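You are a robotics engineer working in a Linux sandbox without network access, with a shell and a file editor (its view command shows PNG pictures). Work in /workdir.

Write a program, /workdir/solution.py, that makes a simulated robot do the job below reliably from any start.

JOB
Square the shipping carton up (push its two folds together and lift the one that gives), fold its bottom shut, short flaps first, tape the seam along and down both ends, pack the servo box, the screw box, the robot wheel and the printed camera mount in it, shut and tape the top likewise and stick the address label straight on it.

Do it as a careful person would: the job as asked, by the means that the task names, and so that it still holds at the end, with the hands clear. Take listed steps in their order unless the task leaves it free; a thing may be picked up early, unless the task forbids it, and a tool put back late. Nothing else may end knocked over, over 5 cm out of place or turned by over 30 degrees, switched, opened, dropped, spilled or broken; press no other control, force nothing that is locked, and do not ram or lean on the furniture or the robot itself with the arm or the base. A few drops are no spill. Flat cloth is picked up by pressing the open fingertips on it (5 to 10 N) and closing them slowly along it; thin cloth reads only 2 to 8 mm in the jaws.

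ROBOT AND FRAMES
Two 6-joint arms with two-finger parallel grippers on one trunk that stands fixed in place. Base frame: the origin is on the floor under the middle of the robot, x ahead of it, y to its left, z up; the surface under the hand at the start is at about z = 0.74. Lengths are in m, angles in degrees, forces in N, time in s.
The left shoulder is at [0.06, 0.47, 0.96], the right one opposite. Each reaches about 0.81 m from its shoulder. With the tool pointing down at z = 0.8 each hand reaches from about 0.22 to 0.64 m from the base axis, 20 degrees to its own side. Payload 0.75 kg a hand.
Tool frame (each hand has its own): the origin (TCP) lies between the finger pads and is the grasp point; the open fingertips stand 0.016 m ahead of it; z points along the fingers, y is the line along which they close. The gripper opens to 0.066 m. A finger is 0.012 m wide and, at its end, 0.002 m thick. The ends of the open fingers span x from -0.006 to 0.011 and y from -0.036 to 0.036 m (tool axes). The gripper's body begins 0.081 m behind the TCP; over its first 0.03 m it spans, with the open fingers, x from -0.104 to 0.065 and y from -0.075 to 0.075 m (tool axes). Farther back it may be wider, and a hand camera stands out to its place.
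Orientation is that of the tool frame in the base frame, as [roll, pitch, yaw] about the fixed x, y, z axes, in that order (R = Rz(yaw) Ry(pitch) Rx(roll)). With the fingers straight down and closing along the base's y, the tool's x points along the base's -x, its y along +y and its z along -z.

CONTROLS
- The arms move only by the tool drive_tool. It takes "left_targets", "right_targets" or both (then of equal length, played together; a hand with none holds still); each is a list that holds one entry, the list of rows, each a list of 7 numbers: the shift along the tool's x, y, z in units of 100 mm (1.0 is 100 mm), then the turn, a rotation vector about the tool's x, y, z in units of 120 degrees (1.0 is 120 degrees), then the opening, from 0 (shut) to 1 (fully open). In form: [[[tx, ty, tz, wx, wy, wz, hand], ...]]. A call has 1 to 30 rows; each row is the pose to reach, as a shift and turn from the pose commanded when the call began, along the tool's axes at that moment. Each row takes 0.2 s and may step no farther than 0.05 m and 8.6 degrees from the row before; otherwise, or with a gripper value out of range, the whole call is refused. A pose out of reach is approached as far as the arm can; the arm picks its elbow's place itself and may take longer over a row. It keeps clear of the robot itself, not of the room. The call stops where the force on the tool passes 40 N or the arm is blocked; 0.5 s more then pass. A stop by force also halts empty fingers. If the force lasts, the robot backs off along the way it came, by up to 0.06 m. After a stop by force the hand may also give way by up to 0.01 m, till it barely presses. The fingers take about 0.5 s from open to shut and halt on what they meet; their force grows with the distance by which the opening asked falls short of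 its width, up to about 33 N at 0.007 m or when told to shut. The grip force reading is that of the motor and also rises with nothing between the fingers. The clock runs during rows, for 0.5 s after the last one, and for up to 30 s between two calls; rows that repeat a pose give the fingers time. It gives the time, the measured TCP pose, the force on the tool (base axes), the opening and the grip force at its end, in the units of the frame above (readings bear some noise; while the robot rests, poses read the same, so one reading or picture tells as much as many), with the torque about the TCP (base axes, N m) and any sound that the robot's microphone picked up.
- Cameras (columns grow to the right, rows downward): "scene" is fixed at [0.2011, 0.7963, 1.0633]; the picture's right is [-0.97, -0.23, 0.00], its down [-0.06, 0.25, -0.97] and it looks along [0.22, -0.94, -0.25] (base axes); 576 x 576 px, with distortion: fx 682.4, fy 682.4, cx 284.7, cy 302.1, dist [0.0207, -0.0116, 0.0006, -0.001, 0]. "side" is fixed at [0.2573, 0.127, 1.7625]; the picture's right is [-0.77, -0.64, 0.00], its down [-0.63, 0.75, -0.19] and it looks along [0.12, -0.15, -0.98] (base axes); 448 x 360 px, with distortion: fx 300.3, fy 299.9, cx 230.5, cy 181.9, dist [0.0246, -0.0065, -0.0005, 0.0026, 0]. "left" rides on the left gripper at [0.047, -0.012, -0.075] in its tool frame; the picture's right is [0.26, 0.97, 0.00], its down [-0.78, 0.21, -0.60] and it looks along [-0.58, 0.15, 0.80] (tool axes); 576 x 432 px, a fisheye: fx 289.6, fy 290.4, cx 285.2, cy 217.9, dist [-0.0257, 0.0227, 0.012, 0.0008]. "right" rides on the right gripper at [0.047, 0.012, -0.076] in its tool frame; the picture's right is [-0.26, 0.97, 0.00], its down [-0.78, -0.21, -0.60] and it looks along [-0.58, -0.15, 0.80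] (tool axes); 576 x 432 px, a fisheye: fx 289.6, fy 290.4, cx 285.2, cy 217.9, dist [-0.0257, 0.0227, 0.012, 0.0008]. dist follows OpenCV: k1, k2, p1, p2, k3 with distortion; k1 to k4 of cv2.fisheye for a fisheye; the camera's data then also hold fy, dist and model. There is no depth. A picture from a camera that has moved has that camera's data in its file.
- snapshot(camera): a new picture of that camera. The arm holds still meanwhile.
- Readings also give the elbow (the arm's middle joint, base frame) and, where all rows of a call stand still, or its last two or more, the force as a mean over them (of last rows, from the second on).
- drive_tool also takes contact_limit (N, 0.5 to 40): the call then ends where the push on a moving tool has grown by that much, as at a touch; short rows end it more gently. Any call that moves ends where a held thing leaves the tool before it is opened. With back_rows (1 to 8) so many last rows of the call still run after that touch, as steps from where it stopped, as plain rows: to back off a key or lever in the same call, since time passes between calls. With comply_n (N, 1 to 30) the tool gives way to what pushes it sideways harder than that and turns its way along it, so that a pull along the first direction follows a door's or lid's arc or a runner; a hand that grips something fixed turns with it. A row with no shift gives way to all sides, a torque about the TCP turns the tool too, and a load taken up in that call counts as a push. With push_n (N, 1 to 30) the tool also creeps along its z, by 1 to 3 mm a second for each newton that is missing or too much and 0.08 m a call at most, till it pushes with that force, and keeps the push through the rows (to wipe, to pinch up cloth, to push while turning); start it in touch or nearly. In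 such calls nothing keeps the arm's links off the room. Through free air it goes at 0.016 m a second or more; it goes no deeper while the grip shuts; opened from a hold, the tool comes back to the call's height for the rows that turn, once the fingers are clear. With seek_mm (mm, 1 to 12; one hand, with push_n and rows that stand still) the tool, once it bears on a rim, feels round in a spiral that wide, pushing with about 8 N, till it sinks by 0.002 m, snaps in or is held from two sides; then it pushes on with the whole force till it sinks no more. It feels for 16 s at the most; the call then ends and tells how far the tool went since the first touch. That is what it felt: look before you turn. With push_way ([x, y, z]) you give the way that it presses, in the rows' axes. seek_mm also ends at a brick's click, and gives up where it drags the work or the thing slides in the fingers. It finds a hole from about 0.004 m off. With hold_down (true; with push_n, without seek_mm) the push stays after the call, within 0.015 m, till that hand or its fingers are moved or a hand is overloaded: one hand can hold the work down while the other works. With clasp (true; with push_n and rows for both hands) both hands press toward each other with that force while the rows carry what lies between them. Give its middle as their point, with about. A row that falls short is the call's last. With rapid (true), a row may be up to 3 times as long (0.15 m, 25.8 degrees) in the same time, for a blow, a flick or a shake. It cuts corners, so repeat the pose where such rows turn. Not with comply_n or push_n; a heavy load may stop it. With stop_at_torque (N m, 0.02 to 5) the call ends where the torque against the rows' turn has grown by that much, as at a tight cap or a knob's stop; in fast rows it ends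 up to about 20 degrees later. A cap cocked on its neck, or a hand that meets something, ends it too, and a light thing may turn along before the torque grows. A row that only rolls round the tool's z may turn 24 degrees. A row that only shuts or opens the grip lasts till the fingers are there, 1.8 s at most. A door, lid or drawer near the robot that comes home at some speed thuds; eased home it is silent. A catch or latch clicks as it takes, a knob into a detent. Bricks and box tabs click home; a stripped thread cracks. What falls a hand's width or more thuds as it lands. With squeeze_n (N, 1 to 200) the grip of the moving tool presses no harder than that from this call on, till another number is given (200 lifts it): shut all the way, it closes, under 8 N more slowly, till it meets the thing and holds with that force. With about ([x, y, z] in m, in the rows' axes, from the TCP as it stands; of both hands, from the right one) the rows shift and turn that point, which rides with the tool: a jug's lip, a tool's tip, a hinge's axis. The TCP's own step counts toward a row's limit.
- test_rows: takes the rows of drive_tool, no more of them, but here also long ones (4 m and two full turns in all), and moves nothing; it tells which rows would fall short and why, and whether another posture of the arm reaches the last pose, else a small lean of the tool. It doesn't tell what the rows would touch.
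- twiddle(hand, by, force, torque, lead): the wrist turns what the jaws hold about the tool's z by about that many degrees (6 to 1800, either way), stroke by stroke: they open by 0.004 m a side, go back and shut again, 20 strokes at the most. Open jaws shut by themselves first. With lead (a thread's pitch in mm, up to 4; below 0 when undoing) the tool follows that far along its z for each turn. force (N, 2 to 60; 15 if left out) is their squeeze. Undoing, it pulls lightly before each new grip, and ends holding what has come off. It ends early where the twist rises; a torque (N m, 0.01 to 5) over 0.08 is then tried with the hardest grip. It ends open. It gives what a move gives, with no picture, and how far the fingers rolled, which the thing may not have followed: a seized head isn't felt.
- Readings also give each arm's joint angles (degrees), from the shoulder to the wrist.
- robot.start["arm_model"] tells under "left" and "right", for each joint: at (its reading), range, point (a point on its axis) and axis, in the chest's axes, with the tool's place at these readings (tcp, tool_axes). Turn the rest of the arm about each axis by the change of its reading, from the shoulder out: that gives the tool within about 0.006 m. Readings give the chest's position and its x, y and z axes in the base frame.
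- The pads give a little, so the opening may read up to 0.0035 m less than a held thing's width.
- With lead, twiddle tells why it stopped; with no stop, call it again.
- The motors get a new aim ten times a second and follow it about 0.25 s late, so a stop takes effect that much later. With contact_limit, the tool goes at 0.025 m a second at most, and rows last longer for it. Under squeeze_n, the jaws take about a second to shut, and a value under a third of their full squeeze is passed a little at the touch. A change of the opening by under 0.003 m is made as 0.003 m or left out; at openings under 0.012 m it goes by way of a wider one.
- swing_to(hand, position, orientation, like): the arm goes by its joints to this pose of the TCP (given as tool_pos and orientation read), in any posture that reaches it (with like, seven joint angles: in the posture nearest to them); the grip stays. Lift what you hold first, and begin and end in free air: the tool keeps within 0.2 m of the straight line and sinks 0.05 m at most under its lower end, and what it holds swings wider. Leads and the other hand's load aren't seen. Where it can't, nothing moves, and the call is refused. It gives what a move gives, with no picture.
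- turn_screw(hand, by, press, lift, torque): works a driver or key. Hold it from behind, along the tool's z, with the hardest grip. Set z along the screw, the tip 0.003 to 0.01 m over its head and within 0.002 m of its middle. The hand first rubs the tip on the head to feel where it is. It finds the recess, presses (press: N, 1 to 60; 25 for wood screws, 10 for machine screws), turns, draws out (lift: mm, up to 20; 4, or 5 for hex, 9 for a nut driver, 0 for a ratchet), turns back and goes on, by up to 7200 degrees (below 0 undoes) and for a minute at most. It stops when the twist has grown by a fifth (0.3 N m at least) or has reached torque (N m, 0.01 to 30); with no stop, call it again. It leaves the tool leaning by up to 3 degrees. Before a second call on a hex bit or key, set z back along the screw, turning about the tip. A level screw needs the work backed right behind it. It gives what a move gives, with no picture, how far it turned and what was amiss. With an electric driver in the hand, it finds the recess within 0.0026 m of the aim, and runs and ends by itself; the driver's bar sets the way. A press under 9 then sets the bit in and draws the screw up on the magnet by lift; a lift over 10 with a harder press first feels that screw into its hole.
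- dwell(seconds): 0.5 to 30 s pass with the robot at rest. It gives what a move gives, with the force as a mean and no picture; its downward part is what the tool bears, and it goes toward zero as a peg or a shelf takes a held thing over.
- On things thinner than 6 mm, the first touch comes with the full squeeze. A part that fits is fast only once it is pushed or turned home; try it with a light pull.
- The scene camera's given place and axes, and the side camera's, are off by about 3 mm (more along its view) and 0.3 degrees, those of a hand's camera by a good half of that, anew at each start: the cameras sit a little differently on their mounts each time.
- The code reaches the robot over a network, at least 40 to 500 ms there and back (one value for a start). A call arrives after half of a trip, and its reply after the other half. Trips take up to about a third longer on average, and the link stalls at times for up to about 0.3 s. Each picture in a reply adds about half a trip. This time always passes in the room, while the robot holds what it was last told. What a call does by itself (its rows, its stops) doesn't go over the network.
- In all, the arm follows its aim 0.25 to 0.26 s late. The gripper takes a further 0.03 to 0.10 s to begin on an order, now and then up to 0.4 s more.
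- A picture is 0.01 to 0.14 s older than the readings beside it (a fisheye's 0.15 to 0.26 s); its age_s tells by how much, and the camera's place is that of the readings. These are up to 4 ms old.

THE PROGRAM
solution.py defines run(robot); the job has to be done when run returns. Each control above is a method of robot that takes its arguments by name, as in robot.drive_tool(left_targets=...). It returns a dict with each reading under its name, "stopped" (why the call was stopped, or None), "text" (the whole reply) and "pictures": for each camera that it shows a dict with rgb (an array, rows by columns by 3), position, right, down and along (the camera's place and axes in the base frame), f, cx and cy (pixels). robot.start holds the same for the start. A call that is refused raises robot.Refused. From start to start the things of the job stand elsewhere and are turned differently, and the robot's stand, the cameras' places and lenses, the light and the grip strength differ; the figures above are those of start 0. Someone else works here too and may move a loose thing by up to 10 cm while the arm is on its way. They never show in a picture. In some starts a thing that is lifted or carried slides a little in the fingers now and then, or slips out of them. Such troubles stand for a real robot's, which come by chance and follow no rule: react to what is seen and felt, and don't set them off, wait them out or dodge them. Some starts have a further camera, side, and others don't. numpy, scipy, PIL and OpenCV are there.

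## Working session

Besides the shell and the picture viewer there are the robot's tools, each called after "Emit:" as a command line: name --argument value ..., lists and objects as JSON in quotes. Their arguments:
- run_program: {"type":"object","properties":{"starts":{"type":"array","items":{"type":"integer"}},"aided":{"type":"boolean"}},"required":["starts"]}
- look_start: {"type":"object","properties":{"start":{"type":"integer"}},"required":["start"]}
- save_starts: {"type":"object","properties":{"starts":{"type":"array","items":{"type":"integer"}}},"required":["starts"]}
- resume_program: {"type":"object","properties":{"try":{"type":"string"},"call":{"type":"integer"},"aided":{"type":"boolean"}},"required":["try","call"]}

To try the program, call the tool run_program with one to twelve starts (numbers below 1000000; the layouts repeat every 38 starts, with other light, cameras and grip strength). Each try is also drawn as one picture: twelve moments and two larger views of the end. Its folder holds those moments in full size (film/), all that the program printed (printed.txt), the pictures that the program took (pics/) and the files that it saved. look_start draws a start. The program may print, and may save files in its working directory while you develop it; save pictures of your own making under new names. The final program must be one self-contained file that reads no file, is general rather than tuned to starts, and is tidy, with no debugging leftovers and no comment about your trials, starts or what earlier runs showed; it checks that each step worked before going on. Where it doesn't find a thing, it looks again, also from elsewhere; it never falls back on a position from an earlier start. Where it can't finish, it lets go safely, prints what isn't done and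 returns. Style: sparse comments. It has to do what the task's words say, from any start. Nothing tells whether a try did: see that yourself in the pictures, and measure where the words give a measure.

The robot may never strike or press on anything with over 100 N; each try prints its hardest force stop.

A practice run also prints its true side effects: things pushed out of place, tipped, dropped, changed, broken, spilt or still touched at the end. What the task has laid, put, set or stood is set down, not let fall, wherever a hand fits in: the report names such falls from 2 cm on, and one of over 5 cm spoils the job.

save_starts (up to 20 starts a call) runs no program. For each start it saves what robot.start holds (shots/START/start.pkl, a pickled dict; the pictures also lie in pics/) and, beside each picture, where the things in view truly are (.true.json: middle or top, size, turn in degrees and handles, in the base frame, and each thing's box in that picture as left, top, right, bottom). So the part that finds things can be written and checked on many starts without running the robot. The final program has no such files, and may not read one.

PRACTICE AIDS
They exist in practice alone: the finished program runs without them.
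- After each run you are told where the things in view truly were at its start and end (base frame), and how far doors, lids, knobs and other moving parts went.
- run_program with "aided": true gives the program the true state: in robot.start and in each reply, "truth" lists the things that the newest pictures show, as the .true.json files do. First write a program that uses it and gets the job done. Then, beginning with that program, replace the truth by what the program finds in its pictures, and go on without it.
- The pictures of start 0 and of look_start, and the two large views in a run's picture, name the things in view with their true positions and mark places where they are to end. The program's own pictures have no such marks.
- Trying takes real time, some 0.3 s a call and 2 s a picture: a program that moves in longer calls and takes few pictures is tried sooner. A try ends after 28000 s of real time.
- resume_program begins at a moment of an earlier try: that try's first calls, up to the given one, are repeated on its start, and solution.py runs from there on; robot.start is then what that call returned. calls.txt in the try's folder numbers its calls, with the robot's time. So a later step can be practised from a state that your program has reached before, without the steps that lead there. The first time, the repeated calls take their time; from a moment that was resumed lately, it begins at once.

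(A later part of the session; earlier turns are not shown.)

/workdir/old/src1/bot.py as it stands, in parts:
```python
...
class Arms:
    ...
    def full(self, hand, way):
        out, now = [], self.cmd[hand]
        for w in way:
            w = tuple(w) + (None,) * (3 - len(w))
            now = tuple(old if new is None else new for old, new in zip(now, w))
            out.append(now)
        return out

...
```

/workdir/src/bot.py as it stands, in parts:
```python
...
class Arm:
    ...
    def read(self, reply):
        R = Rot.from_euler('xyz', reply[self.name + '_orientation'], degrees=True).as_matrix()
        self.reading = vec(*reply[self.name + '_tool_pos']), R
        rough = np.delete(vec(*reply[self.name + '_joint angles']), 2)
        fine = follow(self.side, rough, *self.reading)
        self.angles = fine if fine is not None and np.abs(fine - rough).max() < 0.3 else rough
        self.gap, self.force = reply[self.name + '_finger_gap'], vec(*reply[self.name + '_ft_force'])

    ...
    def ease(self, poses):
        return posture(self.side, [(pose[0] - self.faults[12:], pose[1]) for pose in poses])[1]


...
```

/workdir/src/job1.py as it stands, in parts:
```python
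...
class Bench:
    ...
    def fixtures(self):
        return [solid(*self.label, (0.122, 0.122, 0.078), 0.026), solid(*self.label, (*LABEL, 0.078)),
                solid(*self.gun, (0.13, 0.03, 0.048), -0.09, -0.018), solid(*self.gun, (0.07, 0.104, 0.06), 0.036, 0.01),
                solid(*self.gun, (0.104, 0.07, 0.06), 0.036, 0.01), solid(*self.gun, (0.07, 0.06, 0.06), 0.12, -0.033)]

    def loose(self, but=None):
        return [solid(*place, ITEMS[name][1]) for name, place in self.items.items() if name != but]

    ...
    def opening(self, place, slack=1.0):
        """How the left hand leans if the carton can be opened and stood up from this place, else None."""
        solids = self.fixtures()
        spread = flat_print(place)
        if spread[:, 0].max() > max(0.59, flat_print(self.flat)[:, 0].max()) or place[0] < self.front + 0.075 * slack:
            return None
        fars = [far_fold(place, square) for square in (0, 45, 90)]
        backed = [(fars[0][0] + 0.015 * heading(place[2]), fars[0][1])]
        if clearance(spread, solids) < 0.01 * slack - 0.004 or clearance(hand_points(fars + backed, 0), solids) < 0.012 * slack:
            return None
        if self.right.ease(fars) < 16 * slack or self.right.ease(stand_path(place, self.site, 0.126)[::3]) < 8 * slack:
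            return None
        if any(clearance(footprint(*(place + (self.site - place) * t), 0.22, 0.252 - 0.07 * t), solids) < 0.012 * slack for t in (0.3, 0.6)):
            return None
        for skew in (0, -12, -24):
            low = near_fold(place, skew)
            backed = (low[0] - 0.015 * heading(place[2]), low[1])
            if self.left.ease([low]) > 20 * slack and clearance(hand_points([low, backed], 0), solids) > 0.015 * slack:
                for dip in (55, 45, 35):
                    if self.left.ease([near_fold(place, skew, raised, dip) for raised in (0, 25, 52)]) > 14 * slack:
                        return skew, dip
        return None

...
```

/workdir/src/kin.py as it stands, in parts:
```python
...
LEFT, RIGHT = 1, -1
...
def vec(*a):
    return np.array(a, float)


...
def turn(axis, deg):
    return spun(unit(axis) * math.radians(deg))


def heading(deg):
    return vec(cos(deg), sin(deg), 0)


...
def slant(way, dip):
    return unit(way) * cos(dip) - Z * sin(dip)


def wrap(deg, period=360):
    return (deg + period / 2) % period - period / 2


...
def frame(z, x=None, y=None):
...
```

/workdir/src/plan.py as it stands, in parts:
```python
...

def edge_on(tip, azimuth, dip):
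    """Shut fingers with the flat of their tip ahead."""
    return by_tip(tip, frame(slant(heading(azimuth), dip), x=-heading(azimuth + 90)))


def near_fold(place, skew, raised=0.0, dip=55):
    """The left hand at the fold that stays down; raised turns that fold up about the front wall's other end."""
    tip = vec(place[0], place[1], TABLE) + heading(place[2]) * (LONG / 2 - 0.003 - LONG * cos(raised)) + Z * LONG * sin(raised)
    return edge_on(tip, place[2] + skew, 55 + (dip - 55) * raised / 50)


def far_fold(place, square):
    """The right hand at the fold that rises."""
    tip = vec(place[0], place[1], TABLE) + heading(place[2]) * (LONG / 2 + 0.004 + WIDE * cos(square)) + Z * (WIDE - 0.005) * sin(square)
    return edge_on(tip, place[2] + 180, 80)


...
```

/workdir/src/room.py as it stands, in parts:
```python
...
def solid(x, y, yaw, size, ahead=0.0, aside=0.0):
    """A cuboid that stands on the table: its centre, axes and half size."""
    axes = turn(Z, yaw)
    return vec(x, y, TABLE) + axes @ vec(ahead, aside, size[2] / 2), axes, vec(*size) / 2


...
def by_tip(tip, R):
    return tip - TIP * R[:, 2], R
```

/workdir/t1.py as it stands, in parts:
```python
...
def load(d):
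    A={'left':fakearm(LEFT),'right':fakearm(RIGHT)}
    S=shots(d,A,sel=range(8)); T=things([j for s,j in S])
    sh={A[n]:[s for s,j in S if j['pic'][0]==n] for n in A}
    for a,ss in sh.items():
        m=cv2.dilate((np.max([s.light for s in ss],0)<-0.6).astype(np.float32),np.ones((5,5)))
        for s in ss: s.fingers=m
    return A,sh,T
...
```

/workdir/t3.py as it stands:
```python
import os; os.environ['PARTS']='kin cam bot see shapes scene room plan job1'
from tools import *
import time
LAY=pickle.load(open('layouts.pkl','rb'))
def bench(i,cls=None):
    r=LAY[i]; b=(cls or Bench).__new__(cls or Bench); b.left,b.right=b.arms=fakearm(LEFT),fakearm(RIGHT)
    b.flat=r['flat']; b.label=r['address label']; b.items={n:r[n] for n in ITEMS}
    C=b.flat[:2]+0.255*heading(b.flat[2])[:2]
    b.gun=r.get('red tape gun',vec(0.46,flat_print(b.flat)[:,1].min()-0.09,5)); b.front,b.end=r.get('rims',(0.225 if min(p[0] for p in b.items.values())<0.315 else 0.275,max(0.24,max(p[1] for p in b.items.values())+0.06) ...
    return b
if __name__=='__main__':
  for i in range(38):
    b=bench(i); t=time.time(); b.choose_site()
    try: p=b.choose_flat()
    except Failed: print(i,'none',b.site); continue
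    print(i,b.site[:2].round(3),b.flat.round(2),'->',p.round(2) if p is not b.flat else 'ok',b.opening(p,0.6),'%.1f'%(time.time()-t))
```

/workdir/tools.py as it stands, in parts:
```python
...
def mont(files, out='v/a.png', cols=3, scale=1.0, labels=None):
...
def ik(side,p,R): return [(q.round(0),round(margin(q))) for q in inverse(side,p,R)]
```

```bash
cd /workdir && cat > t4.py <<'E'
from t3 import *
b=bench(1); place=b.flat
for s in (0,45,90):
    p,R=far_fold(place,s); print(s,p.round(3),R[:,0].round(2),ik(RIGHT,p,R), ik(RIGHT,p,R@turn(Z,180)))
for r in (0,25,50):
    p,R=near_fold(place,0,r); print(r,p.round(3),R[:,0].round(2),ik(LEFT,p,R), ik(LEFT,p,R@turn(Z,180)))
E
python3 t4.py; cat exp/e9.py exp/e10.py | head -90; ls runs | head -60
```

```text
0 [ 0.451 -0.298  0.756] [ 0.97  0.22 -0.  ] [(array([ 19.,  34., 103.,  15.,  42., 175.]), 0), (array([  19.,   34.,  103., -165.,  -42.,   -5.]), 10)] [(array([ 19.,  34., 103.,  15.,  42.,  -5.]), 36), (array([  19.,   34.,  103., -165.,  -42.,  175.]), 0)]
45 [ 0.441 -0.255  0.858] [ 0.97  0.22 -0.  ] [(array([  25.,   23.,   98.,   12.,   57., -174.]), 1), (array([  25.,   23.,   98., -168.,  -57.,    6.]), 7)] [(array([25., 23., 98., 12., 57.,  6.]), 47), (array([  25.,   23.,   98., -168.,  -57., -174.]), 1)]
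90 [ 0.417 -0.152  0.901] [ 0.97  0.22 -0.  ] [(array([  38.,   25.,   86.,   10.,   65., -159.]), 16), (array([  38.,   25.,   86., -170.,  -65.,   21.]), 5)] [(array([38., 25., 86., 10., 65., 21.]), 45), (array([  38.,   25.,   86., -170.,  -65., -159.]), 5)]
0 [0.366 0.071 0.753] [-0.97 -0.22  0.  ] [(array([ 46.,  37., 108.,  77.,  18., -13.]), 33), (array([  46.,   37.,  108., -103.,  -18.,  167.]), 8)] [(array([ 46.,  37., 108.,  77.,  18., 167.]), 8), (array([  46.,   37.,  108., -103.,  -18.,  -13.]), 33)]
25 [0.37  0.052 0.842] [-0.97 -0.22  0.  ] [(array([ 47.,  27., 103.,  43.,  25.,  24.]), 43), (array([  47.,   27.,  103., -137.,  -25., -156.]), 19)] [(array([  47.,   27.,  103.,   43.,   25., -156.]), 19), (array([  47.,   27.,  103., -137.,  -25.,   24.]), 38)]
50 [ 0.383 -0.002  0.914] [-0.97 -0.22  0.  ] [(array([51., 28., 86., 25., 37., 47.]), 42), (array([  51.,   28.,   86., -155.,  -37., -133.]), 20)] [(array([  51.,   28.,   86.,   25.,   37., -133.]), 42), (array([  51.,   28.,   86., -155.,  -37.,   47.]), 20)]


def run(robot):
    A = Arms(robot)
    resume_cmd(A, '018_start1')
    A.look('side')
    p, u, th = tube(A); w = np.cross(Z, u)
    g = 0.04
    def at(t, load, el, back=0.0):
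        R = frame(slant(-u, el), x=-w)
        s = np.interp(t, (50, 90, 130), (0.045, 0.033, 0.022))
        up = R[:, 1] * np.sign(R[2, 1])
        tip = corner(p, u, t) - s * u
        radial = -(math.cos(math.radians(t)) * u + math.sin(math.radians(t)) * Z) if t < 90 else -Z
        return (tip - up * g / 2 - R[:, 2] * (0.016 + back) + load * radial, R, g / 0.066)
    A.move(right=[at(th, 0, 55, 0.05)], left=[(A.pose('left')[0] + 0.004 * u + 0.001 * Z,)])
    A.move(right=[at(th, 0, 55)], step=0.01); carton_state(A); A.look('scene')
    for t, load in ((50, 0.008), (65, 0.012), (80, 0.02)):
        r = A.move(right=[at(t - 7, load, 55), at(t, load, 55)], step=0.01); show(A, 'th %d' % t, r)
        carton_state(A)
    A.look('scene')
    r = A.move(left=[(A.cmd['left'][0] - 0.05 * u + 0.05 * Z,), (A.cmd['left'][0] - 0.12 * u + 0.15 * Z,)], step=0.02); carton_state(A)
    for t, load, el in ((95, 0.02, 58), (110, 0.015, 62), (125, 0.008, 66)):
        r = A.move(right=[at(t - 7, load, el), at(t, load, el)], step=0.01); show(A, 'th %d' % t, r, ['right'])
        carton_state(A)
    A.look('scene')
    A.take(robot.dwell(seconds=8)); carton_state(A)
    for t in (110, 95, 80):
        r = A.move(right=[at(t + 7, 0.0, 62), at(t, -0.003, 62)], step=0.01); print(t, end=''); carton_state(A)
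    r = A.move(right=[at(80, 0, 62, 0.06)], step=0.02); carton_state(A)
    A.look('scene')


def run(robot):
    A = Arms(robot)
    p, u, th = tube(A); w = np.cross(Z, u)
    g = 0.038
    A.move(left=[(None, None, 0)], right=[(None, None, g / 0.066)])
    RL = frame(slant(u, 55), x=-w)
    tipL = p - 0.120 * u - 0.003 * Z
    pL = tipL - RL[:, 2] * 0.016
    def fork(tip, el):
        R = frame(slant(-u, el), x=-w)
        up = R[:, 1] * np.sign(R[2, 1])
        return tip + up * g / 2 - R[:, 2] * 0.016, R
    pR, RR = fork(p + 0.275 * u - 0.003 * Z, 60)
    goto(A, 'left', pL + 0.04 * Z, RL); goto(A, 'right', pR + 0.04 * Z, RR)
    zl = touch_down(A, 'left', pL, RL, 0.01); zr = touch_down(A, 'right', pR, RR, 0.01)
    print('touch', zl - pL[2], zr - pR[2])
    pL[2] = zl + 0.002; pR[2] = zr + 0.002
    r = A.move(left=[(pL + 0.03 * u,)], right=[(pR - 0.04 * u,)], step=0.005); show(A, 'in', r); carton_state(A)
    r = A.move(right=[(pR - 0.055 * u,)], step=0.005); show(A, 'in', r); carton_state(A)
    A.look('scene'); A.look('side')
    p, u2, th = tube(A)
    rel = A.pose('right')[0] - corner(p, u, th); print('rel', rel @ u, rel[2])
    def at(t, over, down=0.0):
        return (corner(p, u, t) + rel - over * u - down * Z, RR)
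    for t, over, down in ((8, 0.035, -0.008), (16, 0.03, -0.008), (30, 0.022, -0.006), (50, 0.015, -0.002), (68, 0.012, 0.003), (82, 0.012, 0.004)):
        r = A.move(right=[at(t - 4, over, down), at(t, over, down)], step=0.01); show(A, 'th %d' % t, r, ['right'])
        carton_state(A)
    r = A.move(right=[at(84, 0.018, 0.02)], step=0.005); show(A, 'load', r); carton_state(A); A.look('scene')
    r = A.move(left=[(A.cmd['left'][0] - 0.03 * u + 0.0 * Z,), (A.cmd['left'][0] - 0.06 * u + 0.05 * Z,), (A.cmd['left'][0] - 0.12 * u + 0.15 * Z,)], step=0.02); carton_state(A)
    for t, over, down in ((100, 0.012, 0.02), (115, 0.005, 0.016), (130, 0.0, 0.012)):
        r = A.move(right=[at(t - 7, over, down), at(t, over, down)], step=0.01); show(A, 'th %d' % t, r, ['right'])
        carton_state(A)
    A.look('scene')
    A.take(robot.dwell(seconds=8)); carton_state(A)
    for t in (110, 95, 80):
        r = A.move(right=[at(t + 7, -0.003, 0.002), at(t, -0.003, -0.003)], step=0.01); print(t, end=''); carton_state(A)
    r = A.move(right=[at(80, -0.03, -0.05)], step=0.02); carton_state(A)
    A.look('scene')
003_start1
005_start1
006_start1
007_start1
008_start1
009_start1
010_start1
011_start1
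012_start1
013_start1
014_start1
015_start1
016_start1
017_start1
018_start1
019_start1
020_start1
021_start1
022_start1
023_start1
024_start1
025_start1
026_start1
027_start1
028_start1
029_start1
030_start1
031_start1
032_start1
033_start1
034_start1
035_start1
036_start1
037_start1
038_start1
039_start1
040_start1
041_start1
042_start1
043_start1
043_start12
043_start21
043_start6
044_start0
044_start1
044_start2
044_start3
045_start0
046_start1
046_start10
046_start11
046_start12
046_start2
046_start3
046_start4
046_start5
046_start6
046_start7
046_start8
046_start9
```

```bash
cd /workdir && cat exp/e3.py exp/e8.py; ls runs/017_start1 runs/023_start1; tail -30 runs/017_start1/printed.txt | cut -c1-260
```

```text
def run(robot):
    A = Arms(robot)
    T = truth(A)
    c = np.array(T['shipping carton']['centre']); c[2] = 0.74
    u = heading(T['shipping carton']['yaw']); w = np.cross(Z, u)
    A.move(left=[(None, None, 0)], right=[(None, None, 0)])
    RL = frame(slant(u, 55), x=-w)
    RR = frame(slant(-u, 80), x=-w)
    tipL = c - 0.120 * u; tipR = c + 0.275 * u
    pL = tipL - RL[:, 2] * 0.016; pR = tipR - RR[:, 2] * 0.016
    goto(A, 'left', pL + 0.06 * Z, RL, False); goto(A, 'right', pR + 0.06 * Z, RR, False)
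    zl = touch_down(A, 'left', pL, RL); zr = touch_down(A, 'right', pR, RR)
    print('touch', zl - pL[2], zr - pR[2])
    pL[2] = zl + 0.003; pR[2] = zr + 0.004
    for d in (0.0, 0.01, 0.02, 0.025, 0.03, 0.035, 0.04, 0.045):
        r = A.move(left=[(pL + d * u,)], right=[(pR - d * u,)]); show(A, 'in %.3f' % d, r)
        carton_state(A)
    A.look('left'); A.look('right')
    carton_state(A, ['scene'])
    for th in (3, 6, 10, 15, 20, 30):
        t = math.radians(th)
        p = pR - d * u + 0.15 * (math.cos(t) - 1) * u + 0.15 * math.sin(t) * Z
        r = A.move(right=[(p,)], step=0.01); show(A, 'th %d' % th, r)
        carton_state(A, ['scene'] if th % 30 == 0 else [])


def stroke(A, p0, u, phi, length, zs=(0.77, 0.76, 0.752)):
    w = np.cross(Z, u)
    R = inline(u, phi)
    def at(uu, z):
        return (p0 + uu * u + z * Z - R @ RO, R)
    A.move(right=[at(0, 0.81)])
    A.move(right=[at(0, 0.795)])
    e = world_pitch(A, u)
    R = turn(np.cross(R[:, 2], w), -e) @ R
    A.move(right=[at(0, 0.79)]); print('phi', phi, 'pitch %.1f' % e, '%.1f' % world_pitch(A, u))
    for z in zs:
        A.move(right=[at(0, z)], step=0.01)
    st(A, 'down')
    A.take(A.robot.dwell(seconds=1))
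    A.look('scene')
    A.move(right=[at(length, zs[-1])], step=0.01); st(A, 'drawn')
    A.look('scene')
    A.move(right=[at(length, 0.80)], step=0.01); st(A, 'up')
    A.look('scene')


def run(robot):
    A = Arms(robot)
    resume_cmd(A, '011_start1')
    u = heading(-77); w = heading(13)
    c = vec(0.392, -0.043, 0)
    A.move(left=[(vec(0.3, 0.35, 1.0),)])
    A.look('scene')
    stroke(A, c - 0.02 * u + 0.02 * w, -w, 60, 0.07)
    A.move(right=[(vec(0.42, -0.26, 1.04), turn(Z, -90) @ DOWN)])
    for phi in (112, 124, 134):
        stroke(A, c + 0.16 * u + 0.01 * w, heading(125), phi, 0.05)
runs/017_start1:
calls.txt
cmds.jsonl
film
film.png
pics
printed.txt
solution.py

runs/023_start1:
calls.txt
cmds.jsonl
film
film.png
pics
printed.txt
solution.py
    carton [0.41, -0.052, 0.742] yaw -79.0 tilt 0 bbf=0 btf=0 bw=145 ftf=0 lbf=0 ltf=0 lw=35 rbf=-0 rw=35
[th 50] t=38.4
   l p=[0.387  0.0601 0.7511] lag=[-2.7 -8.1  2.1] dR=1.4 F=[-2.9  5.4  3.5] gap=0.0000 q=[ 44.8  40.2 101.2  63.8  19.7   1. ]
   r p=[ 0.4533 -0.264   0.8625] lag=[-10.2  25.1   6. ] dR=4.2 F=[ 1.7 -7.5 -0.9] gap=0.0000 q=[23.8 24.7 94.8 10.  60.1  9.6]
   stops so far: 1, the hardest at 40 N
    carton [0.413, -0.052, 0.742] yaw -79.0 tilt 0 bbf=0 btf=0 bw=135 ftf=0 lbf=0 ltf=0 lw=45 rbf=-0 rw=45
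[th 60] t=39.8
   l p=[0.387  0.0602 0.751 ] lag=[-2.7 -8.2  2.2] dR=1.4 F=[-1.6  5.   4.1] gap=0.0000 q=[ 44.8  40.2 101.2  63.8  19.7   1. ]
   r p=[ 0.4525 -0.2448  0.8789] lag=[-13.7  26.3   3.4] dR=4.3 F=[ -0.2 -10.    3.5] gap=0.0000 q=[26.1 24.1 92.3  9.5 62.3 12.8]
   stops so far: 1, the hardest at 40 N
    carton [0.414, -0.052, 0.742] yaw -78.0 tilt 0 bbf=0 btf=0 bw=125 ftf=0 lbf=0 ltf=0 lw=55 rbf=-0 rw=55
[th 70] t=41.3
   l p=[0.387  0.0603 0.7509] lag=[-2.7 -8.3  2.3] dR=1.4 F=[-3.3  5.2  3.9] gap=0.0000 q=[ 44.8  40.2 101.2  63.8  19.7   1. ]
   r p=[ 0.4483 -0.2157  0.8963] lag=[-14.3  19.8  -4.2] dR=3.5 F=[-4.1 -9.5  9.6] gap=0.0000 q=[29.6 24.  88.9  9.3 64.5 16. ]
   stops so far: 1, the hardest at 40 N
    carton [0.415, -0.052, 0.742] yaw -77.0 tilt 0 bbf=0 btf=0 bw=112 ftf=0 lbf=0 ltf=0 lw=68 rbf=-0 rw=68
[th 80] t=42.7
   l p=[0.3871 0.0598 0.7513] lag=[-2.8 -7.8  1.9] dR=1.4 F=[-3.6  5.   5.2] gap=0.0000 q=[ 44.8  40.2 101.1  64.   19.7   1. ]
   r p=[ 0.4352 -0.1806  0.8989] lag=[-6.3  8.8 -1.1] dR=2.1 F=[-5.6 -6.4  1.2] gap=0.0000 q=[34.1 25.3 86.2  9.3 65.5 19.3]
   stops so far: 1, the hardest at 40 N
    carton [0.414, -0.054, 0.743] yaw -78.0 tilt 1 bbf=0 btf=0 bw=95 ftf=0 lbf=0 ltf=0 lw=85 rbf=-0 rw=85
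70    carton [0.412, -0.054, 0.745] yaw -79.0 tilt 1 bbf=0 bw=110 ftf=0 lbf=0 ltf=0 lw=70 rbf=-0 rtf=-0 rw=70
60    carton [0.412, -0.054, 0.746] yaw -79.0 tilt 2 bbf=0 bw=120 ftf=0 lbf=0 ltf=0 lw=60 rbf=-0 rtf=-0 rw=60
50    carton [0.412, -0.054, 0.742] yaw -79.0 tilt 0 bbf=0 btf=0 bw=131 lbf=0 ltf=0 lw=49 rbf=-0 rtf=-0 rw=49
40    carton [0.412, -0.055, 0.742] yaw -79.0 tilt 0 bbf=0 btf=0 bw=146 lbf=0 ltf=0 lw=34 rbf=-0 rtf=-0 rw=34
30    carton [0.412, -0.055, 0.742] yaw -79.0 tilt 0 bbf=0 btf=0 bw=150 lbf=0 ltf=0 lw=30 rbf=-0 rtf=-0 rw=30
    carton [0.412, -0.055, 0.742] yaw -79.0 tilt 0 bw=150 ftf=0 lbf=0 ltf=0 lw=30 rbf=-0 rtf=-0 rw=30
    carton [0.412, -0.056, 0.742] yaw -79.0 tilt 0 bw=150 ftf=0 lbf=0 ltf=0 lw=30 rbf=-0 rtf=-0 rw=30
    carton [0.412, -0.056, 0.742] yaw -79.0 tilt 0 bw=150 ftf=0 lbf=0 ltf=0 lw=30 rbf=-0 rtf=-0 rw=30
    carton [0.412, -0.056, 0.742] yaw -79.0 tilt 0 bw=150 ftf=0 lbf=0 ltf=0 lw=30 rbf=-0 rtf=-0 rw=30
```

```bash
cd /workdir && cat exp/e15.py exp/e17.py exp/e18.py exp/e19.py
```

```text
def run(robot):
    A = Arms(robot)
    resume_cmd(A, '027_start1')
    A.move(left=[(A.cmd['left'][0] + vec(-0.03, 0.15, 0.03),)])
    for sgn, gaps in ((1, (0.045, 0.03, 0.02, 0.012)), (-1, (0.045, 0.03, 0.02))):
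        c, R = box_pose(A, ['side']); top = vec(c[0], c[1], 0.74 + 0.176); u = heading(bearing(R[:, 0])); w = np.cross(Z, u)
        Rg = frame(-Z, x=-w)
        p = top + sgn * u * (0.105 - 0.008)
        if sgn > 0:
            swing_for(A, 'right', [(p + 0.12 * Z, Rg), (p, Rg)])
        A.move(right=[(p + 0.12 * Z, Rg, 1)])
        A.move(right=[(p + (0.016 - 0.022 + 0.004) * Z, Rg)], step=0.02); both_state(A, 'down')
        for g in gaps:
            A.move(right=[(A.cmd['right'][0] * vec(0, 0, 1) + (top + sgn * u * (0.108 - g / 2)) * vec(1, 1, 0), None, g / 0.066)] * 2); both_state(A, 'gap %.3f %.4f grip %.0f' % (g, A.gap('right'), A.last['right_gripper_force']))
        A.look('scene')
        A.take(robot.dwell(seconds=4)); both_state(A, 'held')
        A.move(right=[(p + A.cmd['right'][0] * vec(0, 0, 1) - p * vec(0, 0, 1), None, 1)] * 2)
        A.move(right=[(p + 0.12 * Z,)], step=0.02); both_state(A, 'free')
    A.look('scene'); A.look('right')


def run(robot):
    A = Arms(robot)
    resume_cmd(A, '031_start1')
    c, R = box_pose(A, ['side']); u = heading(bearing(R[:, 0])); w = np.cross(Z, u); top = vec(c[0], c[1], 0.74 + 0.18)
    def long(h, off, hh):
        d = u * SIDE[h]; s = w * SIDE[h]
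        return tip_pose(top + d * 0.0 - s * (0.078 - off + 0.035) + hh * Z, d, 45 if h == 'left' else 55) + (1,)
    swing_for(A, 'right', [long('right', -0.03, 0.12), long('right', -0.03, 0.05), long('right', 0.05, 0)])
    off = {h: 0.012 * Z for h in SIDE}
    for k in ((-0.03, 0.10), (-0.03, 0.05), (-0.02, 0.05)):
        track(A, off, step=0.04 if k[1] > 0.06 else 0.02, **{h: long(h, *k) for h in SIDE})
    ff = {h: 0 * Z for h in SIDE}
    for a, r0, tau in ((5, 0.052, 0.15), (18, 0.052, 0.22), (30, 0.05, 0.33), (42, 0.048, 0.42), (55, 0.045, 0.44), (68, 0.042, 0.35), (82, 0.04, 0.4), (92, 0.04, 0.5)):
        t = math.radians(a)
        goals = {h: long(h, r0 * math.sin(t), r0 * math.cos(t)) for h in SIDE}
        for h in SIDE:
            new = give(h, goals[h][0], tau / r0 * (w * SIDE[h] * math.cos(t) - Z * math.sin(t)))
            off[h] = off[h] + new - ff[h]; ff[h] = new
        track(A, off, gain=0.5, cap=0.06, **goals); both_state(A, 'a %d' % a)
        print('      err', [((A.pose(h)[0] - goals[h][0]) @ np.column_stack([u, w, Z]) * 1000).round(0) for h in SIDE])
    A.look('scene')
    A.take(robot.dwell(seconds=8)); both_state(A, 'held')
    for k in ((0.04, 0.03), (0.025, 0.06), (0.0, 0.10)):
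        A.move(step=0.02, **{h: [(long(h, *k)[0] + 0.015 * Z,)] for h in SIDE}); both_state(A, 'free')
    A.move(left=[(A.cmd['left'][0] - 0.1 * u + 0.02 * Z,)], right=[(A.cmd['right'][0] + 0.12 * u + 0.02 * Z,)])
    A.look('scene')
    pick_gun(A)
    c, R = box_pose(A, ['side']); u = heading(bearing(R[:, 0])); w = np.cross(Z, u); top = vec(c[0], c[1], 0.74 + 0.18)
    off = {'left': 0.012 * Z}
    for hh in (0.08, 0.06, 0.04, 0.02, 0.005, -0.002, -0.002):
        goal = tip_pose(top - 0.075 * u + hh * Z, u, 45) + (1,)
        track(A, off, gain=0.7, left=goal); both_state(A, 'straddle %.3f' % hh)
    A.look('scene'); A.look('left')


def run(robot):
    A = Arms(robot)
    resume_cmd(A, '033_start1')
    c, R = box_pose(A, ['side']); u = heading(bearing(R[:, 0])); w = np.cross(Z, u); top = vec(c[0], c[1], 0.919)
    def at(s, hh, phi=55):
        R = inline(u, phi)
        return (top + s * u + (hh + 0.012) * Z - R @ RO, R)
    A.move(right=[(A.cmd['right'][0] + 0.08 * Z,)])
    A.move(right=[at(0.1, 0.08), at(0.0, 0.06)], step=0.03); A.look('left'); gun_report(A, 'over', top, u)
    for hh in (0.04, 0.03, 0.025):
        gun_servo(A, top + hh * Z, gun_axes(u, 55)); gun_report(A, 'servo', top, u)
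    A.look('left')
    for k in range(5):
        ro, G = gun_true(A)
        A.move(right=[(A.cmd['right'][0] - 0.01 * Z - w * ((ro - top) @ w) + 0.004 * u,)], step=0.01); gun_report(A, 'down', top, u)
    A.look('left'); A.look('scene')
    for s in range(3):
        A.move(right=[(A.cmd['right'][0] + 0.03 * u,)], step=0.01); gun_report(A, 'on', top, u)
    A.look('left'); A.look('scene')


def run(robot):
    A = Arms(robot)
    resume_cmd(A, '041_start1')
    c, R = box_pose(A, ['side']); u = heading(bearing(R[:, 0])); w = np.cross(Z, u); top = vec(c[0], c[1], 0.919)
    def rep(tag):
        ro, G = gun_true(A); B = np.column_stack([u, w, Z]); g = B.T @ G
        print(tag, ((ro - top) @ B * 1000).round(0), 'phi %.0f' % math.degrees(math.atan2(-g[2, 0], -g[0, 0])), 'lag %.0f F %.0f' % ((A.cmd['right'][0] - A.pose('right')[0]) @ u * 1000, A.force('right') @ u), [e for e in extra(A.last) if 'stops so far' not in e] or '')
        return 'snap' in A.last['text']
    def to(s, hh, phi, off=0, step=0.01):
        gun_servo(A, top + s * u + hh * Z + off * w, gun_axes(u, phi), step); return rep('to')
    def by(ds, dw, dz):
        A.move(right=[(A.cmd['right'][0] + ds * u + dw * w + dz * Z,)], step=0.01); return rep('by')
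    for hh, phi in ((-0.04, 44), (-0.04, 52), (-0.04, 62), (-0.08, 44), (-0.08, 50)):
        to(0.14, hh, phi); to(0.132, hh, phi)
        if any(by(-0.007, 0, 0.002) for k in range(4)):
            break
        by(0.02, 0, 0)
    to(0.17, -0.04, 54)
    A.look('scene')
```

```bash
cd /workdir && cat > t4.py <<'E'
from t3 import *
import matplotlib
E
python3 -c "import matplotlib" ; cat > lay2.py <<'E'
from t3 import *
def draw(b,extra=(),size=(300,420),S=330):
    im=np.full((size[0]//1-100,size[1],3),235,np.uint8)
    def P(p): return (int((0.45-p[1])*S),int((0.75-p[0])*S))
    def box(c,a,h,col,t=1):
        pts=[P(c+a@(vec(sx,sy,0)*h)) for sx,sy in ((1,1),(1,-1),(-1,-1),(-1,1))]; cv2.polylines(im,[np.array(pts)],True,col,t)
    cv2.line(im,P((b.front,0.45)),P((b.front,-0.8)),(150,150,150)); cv2.line(im,P((0.2,b.end)),P((0.75,b.end)),(150,150,150))
    cv2.line(im,P((0.2,0)),P((0.75,0)),(215,215,215))
    for s in b.fixtures(): box(*s,(0,0,200))
    for s in b.loose(): box(*s,(0,130,0))
    box(*solid(*b.flat,(0.36,0.25,0.01),0.075),(30,90,150))
    for s,col in extra: box(*s,col)
    return im
if __name__=='__main__':
    mont([draw(bench(i)) for i in range(38)],'v/a.png',5,1,list(range(38)))
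E
python3 lay2.py; python3 - <<'E'
import pickle
L=pickle.load(open('/workdir/layouts.pkl','rb'))
print([i for i in range(38) if 'red tape gun' in L[i]]); print([(i,tuple(round(float(v),3) for v in L[i]['rims'])) for i in range(38) if 'rims' in L[i]])
E
```

```text
[0, 1, 2, 3, 4, 5, 6, 7, 8, 9, 10, 11, 12, 37]
[(0, (0.225, 0.395)), (1, (0.275, 0.44)), (2, (0.275, 0.285)), (3, (0.22, 0.44)), (4, (0.22, 0.45)), (5, (0.225, 0.4)), (6, (0.28, 0.395)), (7, (0.225, 0.34)), (8, (0.275, 0.24)), (9, (0.215, 0.34)), (10, (0.225, 0.245)), (11, (0.275, 0.34)), (12, (0.28, 0.285))]Traceback (most recent call last):
  File "<string>", line 1, in <module>
    import matplotlib
ModuleNotFoundError: No module named 'matplotlib'
```

View /workdir/v/a.png

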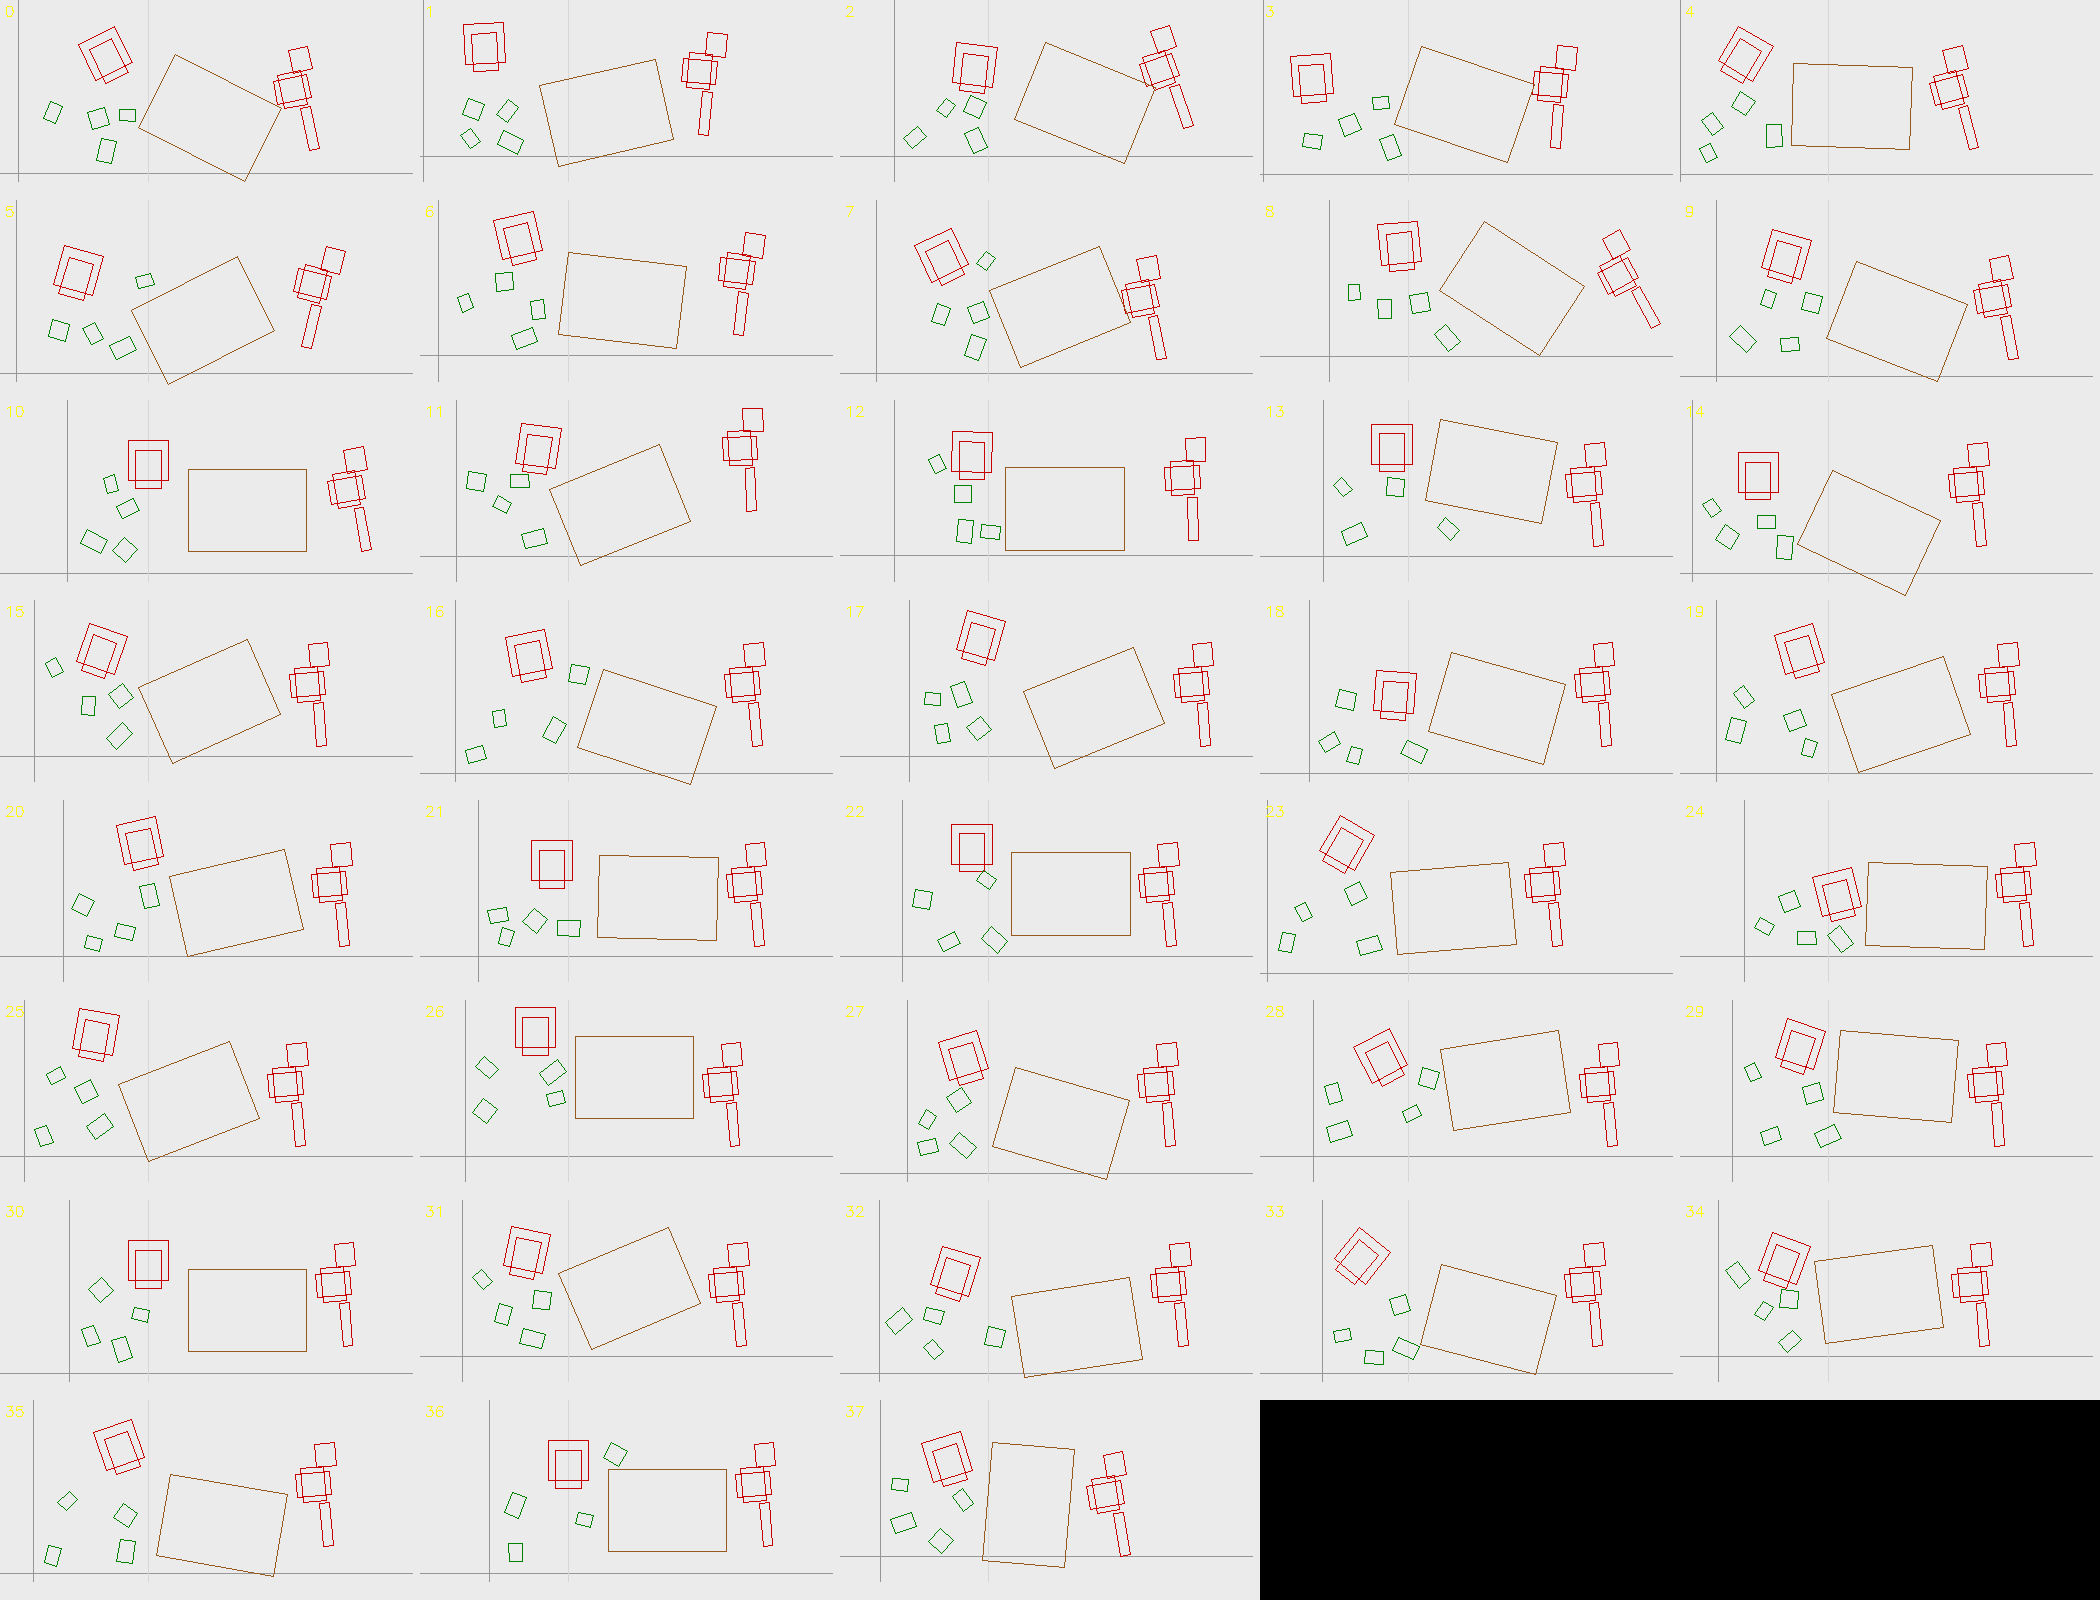

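```bash
cd /workdir && python3 - <<'E'
s=open('src/plan.py').read()
s=s.replace('''def edge_on(tip, azimuth, dip):
    """Shut fingers with the flat of their tip ahead."""
    return by_tip(tip, frame(slant(heading(azimuth), dip), x=-heading(azimuth + 90)))''','''def edge_on(tip, azimuth, dip):
    """Shut fingers with the flat of their tip ahead, the camera towards the robot."""
    return by_tip(tip, frame(slant(heading(azimuth), dip), x=heading(wrap(azimuth + 90, 180) + 180)))''')
open('src/plan.py','w').write(s)
s=open('src/job1.py').read()
s=s.replace("self.left.ease([low]) > 20 * slack","self.left.ease([low]) > 14 * slack").replace("for raised in (0, 25, 52)]) > 14 * slack","for raised in (0, 25, 52)]) > 10 * slack")
open('src/job1.py','w').write(s)
E
python3 t3.py
```

```text
0 [ 0.35 -0.14] [   0.43   -0.12 -117.  ] -> [  0.38  -0.1  -90.  ] (0, 55) 0.4
1 [ 0.365 -0.14 ] [  0.39  -0.04 -77.  ] -> ok (0, 55) 0.1
2 [ 0.365 -0.14 ] [   0.46   -0.22 -112.  ] -> [  0.38  -0.18 -75.  ] (0, 55) 0.5
3 [ 0.35 -0.14] [   0.46   -0.1  -109.  ] -> [   0.42   -0.07 -100.  ] (0, 55) 0.2
4 [ 0.35 -0.14] [  0.43   0.   -92.  ] -> [  0.42   0.   -90.  ] (0, 55) 0.1
5 [ 0.35 -0.14] [  0.35  -0.1  -63.  ] -> ok (-24, 55) 0.1
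6 [ 0.37 -0.14] [  0.46  -0.09 -97.  ] -> [  0.44  -0.09 -90.  ] (0, 55) 0.1
7 [ 0.35 -0.14] [  0.4   -0.15 -68.  ] -> [  0.41  -0.1  -70.  ] (-12, 55) 0.1
8 [ 0.365 -0.14 ] [   0.52   -0.25 -123.  ] -> [  0.42  -0.15 -75.  ] (0, 55) 0.9
9 [ 0.35 -0.14] [   0.41   -0.14 -111.  ] -> [  0.38  -0.13 -95.  ] (0, 55) 0.3
10 [ 0.35 -0.14] [  0.42  -0.22 -90.  ] -> [  0.38  -0.18 -75.  ] (0, 55) 0.5
11 [ 0.365 -0.14 ] [  0.4   -0.09 -68.  ] -> ok (-12, 55) 0.1
12 [ 0.37 -0.14] [  0.42  -0.16 -90.  ] -> [  0.39  -0.15 -75.  ] (0, 55) 0.3
13 [ 0.365 -0.14 ] [   0.55   -0.18 -101.  ] -> [  0.45  -0.13 -75.  ] (0, 55) 0.3
14 [ 0.35 -0.14] [   0.38   -0.06 -115.  ] -> [  0.38  -0.07 -90.  ] (0, 55) 0.4
15 [ 0.365 -0.14 ] [  0.41  -0.12 -66.  ] -> ok (-12, 55) 0.1
16 [ 0.35 -0.14] [   0.39   -0.17 -108.  ] -> [  0.38  -0.13 -95.  ] (0, 55) 0.3
17 [ 0.365 -0.14 ] [  0.4   -0.25 -68.  ] -> [  0.39  -0.18 -70.  ] (0, 55) 0.2
18 [ 0.35  -0.155] [   0.44   -0.2  -106.  ] -> [  0.34  -0.21 -75.  ] (-24, 45) 3.9
19 [ 0.35 -0.14] [  0.38  -0.15 -71.  ] -> ok (-12, 55) 0.1
20 [ 0.365 -0.14 ] [  0.42  -0.19 -77.  ] -> ok (0, 45) 0.1
21 [ 0.365 -0.14 ] [  0.46  -0.2  -91.  ] -> [  0.39  -0.16 -75.  ] (0, 55) 0.3
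22 [ 0.365 -0.14 ] [  0.46  -0.18 -90.  ] -> [  0.41  -0.12 -90.  ] (0, 55) 0.3
23 [ 0.35 -0.14] [  0.41  -0.06 -85.  ] -> ok (0, 55) 0.1
24 none [  0.365  -0.24  -82.   ]
25 [ 0.365 -0.14 ] [  0.42  -0.05 -69.  ] -> ok (-12, 55) 0.1
26 [ 0.365 -0.14 ] [  0.52  -0.12 -90.  ] -> [  0.47  -0.07 -85.  ] (0, 55) 0.1
27 [ 0.35 -0.14] [   0.4    -0.15 -106.  ] -> [  0.36  -0.1  -90.  ] (0, 55) 0.5
28 [ 0.365 -0.14 ] [  0.49  -0.22 -81.  ] -> [  0.42  -0.15 -70.  ] (0, 55) 0.5
29 [ 0.365 -0.14 ] [  0.52  -0.13 -95.  ] -> [  0.45  -0.12 -70.  ] (0, 55) 0.3
30 [ 0.35 -0.14] [  0.42  -0.22 -90.  ] -> [  0.38  -0.18 -75.  ] (0, 55) 0.4
31 [ 0.365 -0.14 ] [  0.45  -0.12 -67.  ] -> ok (0, 55) 0.1
32 [ 0.35 -0.14] [  0.35  -0.19 -81.  ] -> [  0.34  -0.18 -75.  ] (0, 55) 0.1
33 [ 0.35 -0.14] [   0.41   -0.17 -105.  ] -> [  0.38  -0.13 -95.  ] (0, 55) 0.3
34 [ 0.365 -0.14 ] [  0.45  -0.08 -82.  ] -> [  0.39  -0.04 -75.  ] (0, 55) 0.3
35 [ 0.35 -0.14] [   0.38   -0.15 -100.  ] -> ok (0, 55) 0.1
36 [ 0.35 -0.14] [  0.42  -0.22 -90.  ] -> [  0.38  -0.18 -75.  ] (0, 55) 0.4
37 [ 0.365 -0.14 ] [ 0.36 -0.12 -5.  ] -> [  0.38   0.   -65.  ] (-12, 55) 0.2
```

```bash
cd /workdir && head -64 runs/017_start1/printed.txt | cut -c1-150 | grep -v '^\[' | sed 's/gap=0.0000//; s/bbf.*bw=/bw=/; s/ftf.*//' | tail -42; grep -h -i -E "blocked|stopped" runs/0*/printed.txt | cut -c1-200 | sort | uniq -c | sort -rn | head -8
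```

```text
rel 0.0016908609794161365 -0.00294230825422124 0.008736465984479969
    carton [0.409, -0.053, 0.742] yaw -78.0 tilt 0 bw=150 
   l p=[0.387  0.06   0.7512] lag=[-2.7 -8.   2. ] dR=1.4 F=[-2.6  5.6  2.2]  q=[ 44.8  40.2 101.1  63.8  19.7   1.1]
   r p=[ 0.4542 -0.2804  0.8421] lag=[-7.3 23.8  9.3] dR=4.1 F=[ 1.7 -7.5 -2.7]  q=[21.7 25.9 97.3 10.5 57.1  6.6]
   stops so far: 1, the hardest at 40 N
    carton [0.41, -0.052, 0.742] yaw -79.0 tilt 0 bw=145 
   l p=[0.387  0.0601 0.7511] lag=[-2.7 -8.1  2.1] dR=1.4 F=[-2.9  5.4  3.5]  q=[ 44.8  40.2 101.2  63.8  19.7   1. ]
   r p=[ 0.4533 -0.264   0.8625] lag=[-10.2  25.1   6. ] dR=4.2 F=[ 1.7 -7.5 -0.9]  q=[23.8 24.7 94.8 10.  60.1  9.6]
   stops so far: 1, the hardest at 40 N
    carton [0.413, -0.052, 0.742] yaw -79.0 tilt 0 bw=135 
   l p=[0.387  0.0602 0.751 ] lag=[-2.7 -8.2  2.2] dR=1.4 F=[-1.6  5.   4.1]  q=[ 44.8  40.2 101.2  63.8  19.7   1. ]
   r p=[ 0.4525 -0.2448  0.8789] lag=[-13.7  26.3   3.4] dR=4.3 F=[ -0.2 -10.    3.5]  q=[26.1 24.1 92.3  9.5 62.3 12.8]
   stops so far: 1, the hardest at 40 N
    carton [0.414, -0.052, 0.742] yaw -78.0 tilt 0 bw=125 
   l p=[0.387  0.0603 0.7509] lag=[-2.7 -8.3  2.3] dR=1.4 F=[-3.3  5.2  3.9]  q=[ 44.8  40.2 101.2  63.8  19.7   1. ]
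   r p=[ 0.4483 -0.2157  0.8963] lag=[-14.3  19.8  -4.2] dR=3.5 F=[-4.1 -9.5  9.6]  q=[29.6 24.  88.9  9.3 64.5 16. ]
   stops so far: 1, the hardest at 40 N
    carton [0.415, -0.052, 0.742] yaw -77.0 tilt 0 bw=112 
   l p=[0.3871 0.0598 0.7513] lag=[-2.8 -7.8  1.9] dR=1.4 F=[-3.6  5.   5.2]  q=[ 44.8  40.2 101.1  64.   19.7   1. ]
   r p=[ 0.4352 -0.1806  0.8989] lag=[-6.3  8.8 -1.1] dR=2.1 F=[-5.6 -6.4  1.2]  q=[34.1 25.3 86.2  9.3 65.5 19.3]
   stops so far: 1, the hardest at 40 N
    carton [0.414, -0.054, 0.743] yaw -78.0 tilt 1 bw=95 
70    carton [0.412, -0.054, 0.745] yaw -79.0 tilt 1 bw=110 
60    carton [0.412, -0.054, 0.746] yaw -79.0 tilt 2 bw=120 
50    carton [0.412, -0.054, 0.742] yaw -79.0 tilt 0 bw=131 lbf=0 ltf=0 lw=49 rbf=-0 rtf=-0 rw=49
40    carton [0.412, -0.055, 0.742] yaw -79.0 tilt 0 bw=146 lbf=0 ltf=0 lw=34 rbf=-0 rtf=-0 rw=34
30    carton [0.412, -0.055, 0.742] yaw -79.0 tilt 0 bw=150 lbf=0 ltf=0 lw=30 rbf=-0 rtf=-0 rw=30
    carton [0.412, -0.055, 0.742] yaw -79.0 tilt 0 bw=150 
    carton [0.412, -0.056, 0.742] yaw -79.0 tilt 0 bw=150 
    carton [0.412, -0.056, 0.742] yaw -79.0 tilt 0 bw=150 
    carton [0.412, -0.056, 0.742] yaw -79.0 tilt 0 bw=150 
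      1 {'stopped': None, 'text': 'right hand would fall short: row 1, 2, 3, 4 (row 1: joint 5 at its end (1 is at the shoulder); short by 0.095 m and 3.0 degrees; no clear posture reaches the last pose from 
      1 gap 0.020 0.0198 grip 5 t=143 box [ 0.384 -0.153  0.869] u -78.4 tilt 2.0 lbf=145 lw=91 rbf=91 | l [-2.  1. 13.] r [0. 0. 0.] ['stopped in row 2 (right hand): the held thing left the tool; the command
      1 gap 0.012 0.0126 grip 2 t=127 box [ 0.375 -0.146  0.866] u -79.4 tilt 0.5 lbf=73 rbf=159 | l [-2.  1. 14.] r [0. 0. 0.] ['stopped in row 2 (right hand): the held thing left the tool; the commanded pos
      1 chest axes: [[1.0, 0.0, 0.0], [0.0, 1.0, 0.0], [0.0, 0.0, 1.0]] ['stopped', 'text', 'time_s', 'left_tool_pos', 'left_orientation', 'left_ft_force', 'left_mean force', 'left_ft_torque', 'left_finger_ga
      1 ['stopped', 'text', 'time_s', 'left_tool_pos', 'left_orientation', 'left_ft_force', 'left_ft_torque', 'left_finger_gap', 'left_gripper_force', 'left_joint angles', 'left_elbow', 'right_tool_pos', 'rig
      1 (0.047, -0.03) t=128 box [ 0.365 -0.172  0.866] u -99.2 tilt 0.2 bbf=10 fbf=8 lbf=75 lw=90 rbf=78 | l [0. 0. 0.] r [0. 0. 0.] ['stopped in row 7 (right hand): the force on the tool passed its limit at
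      1 (0.047, -0.015) t=126 box [ 0.362 -0.172  0.866] u -98.8 tilt 0.2 bbf=10 fbf=8 lbf=75 lw=90 rbf=78 | l [0. 0. 0.] r [0. 0. 0.] ['stopped in row 1 (right hand): the force on the tool passed its limit a
      1    stops so far: 3 | stopped in row 10 (right hand): the arm was blocked (hand on something outside); the commanded pose is now the measured one
```

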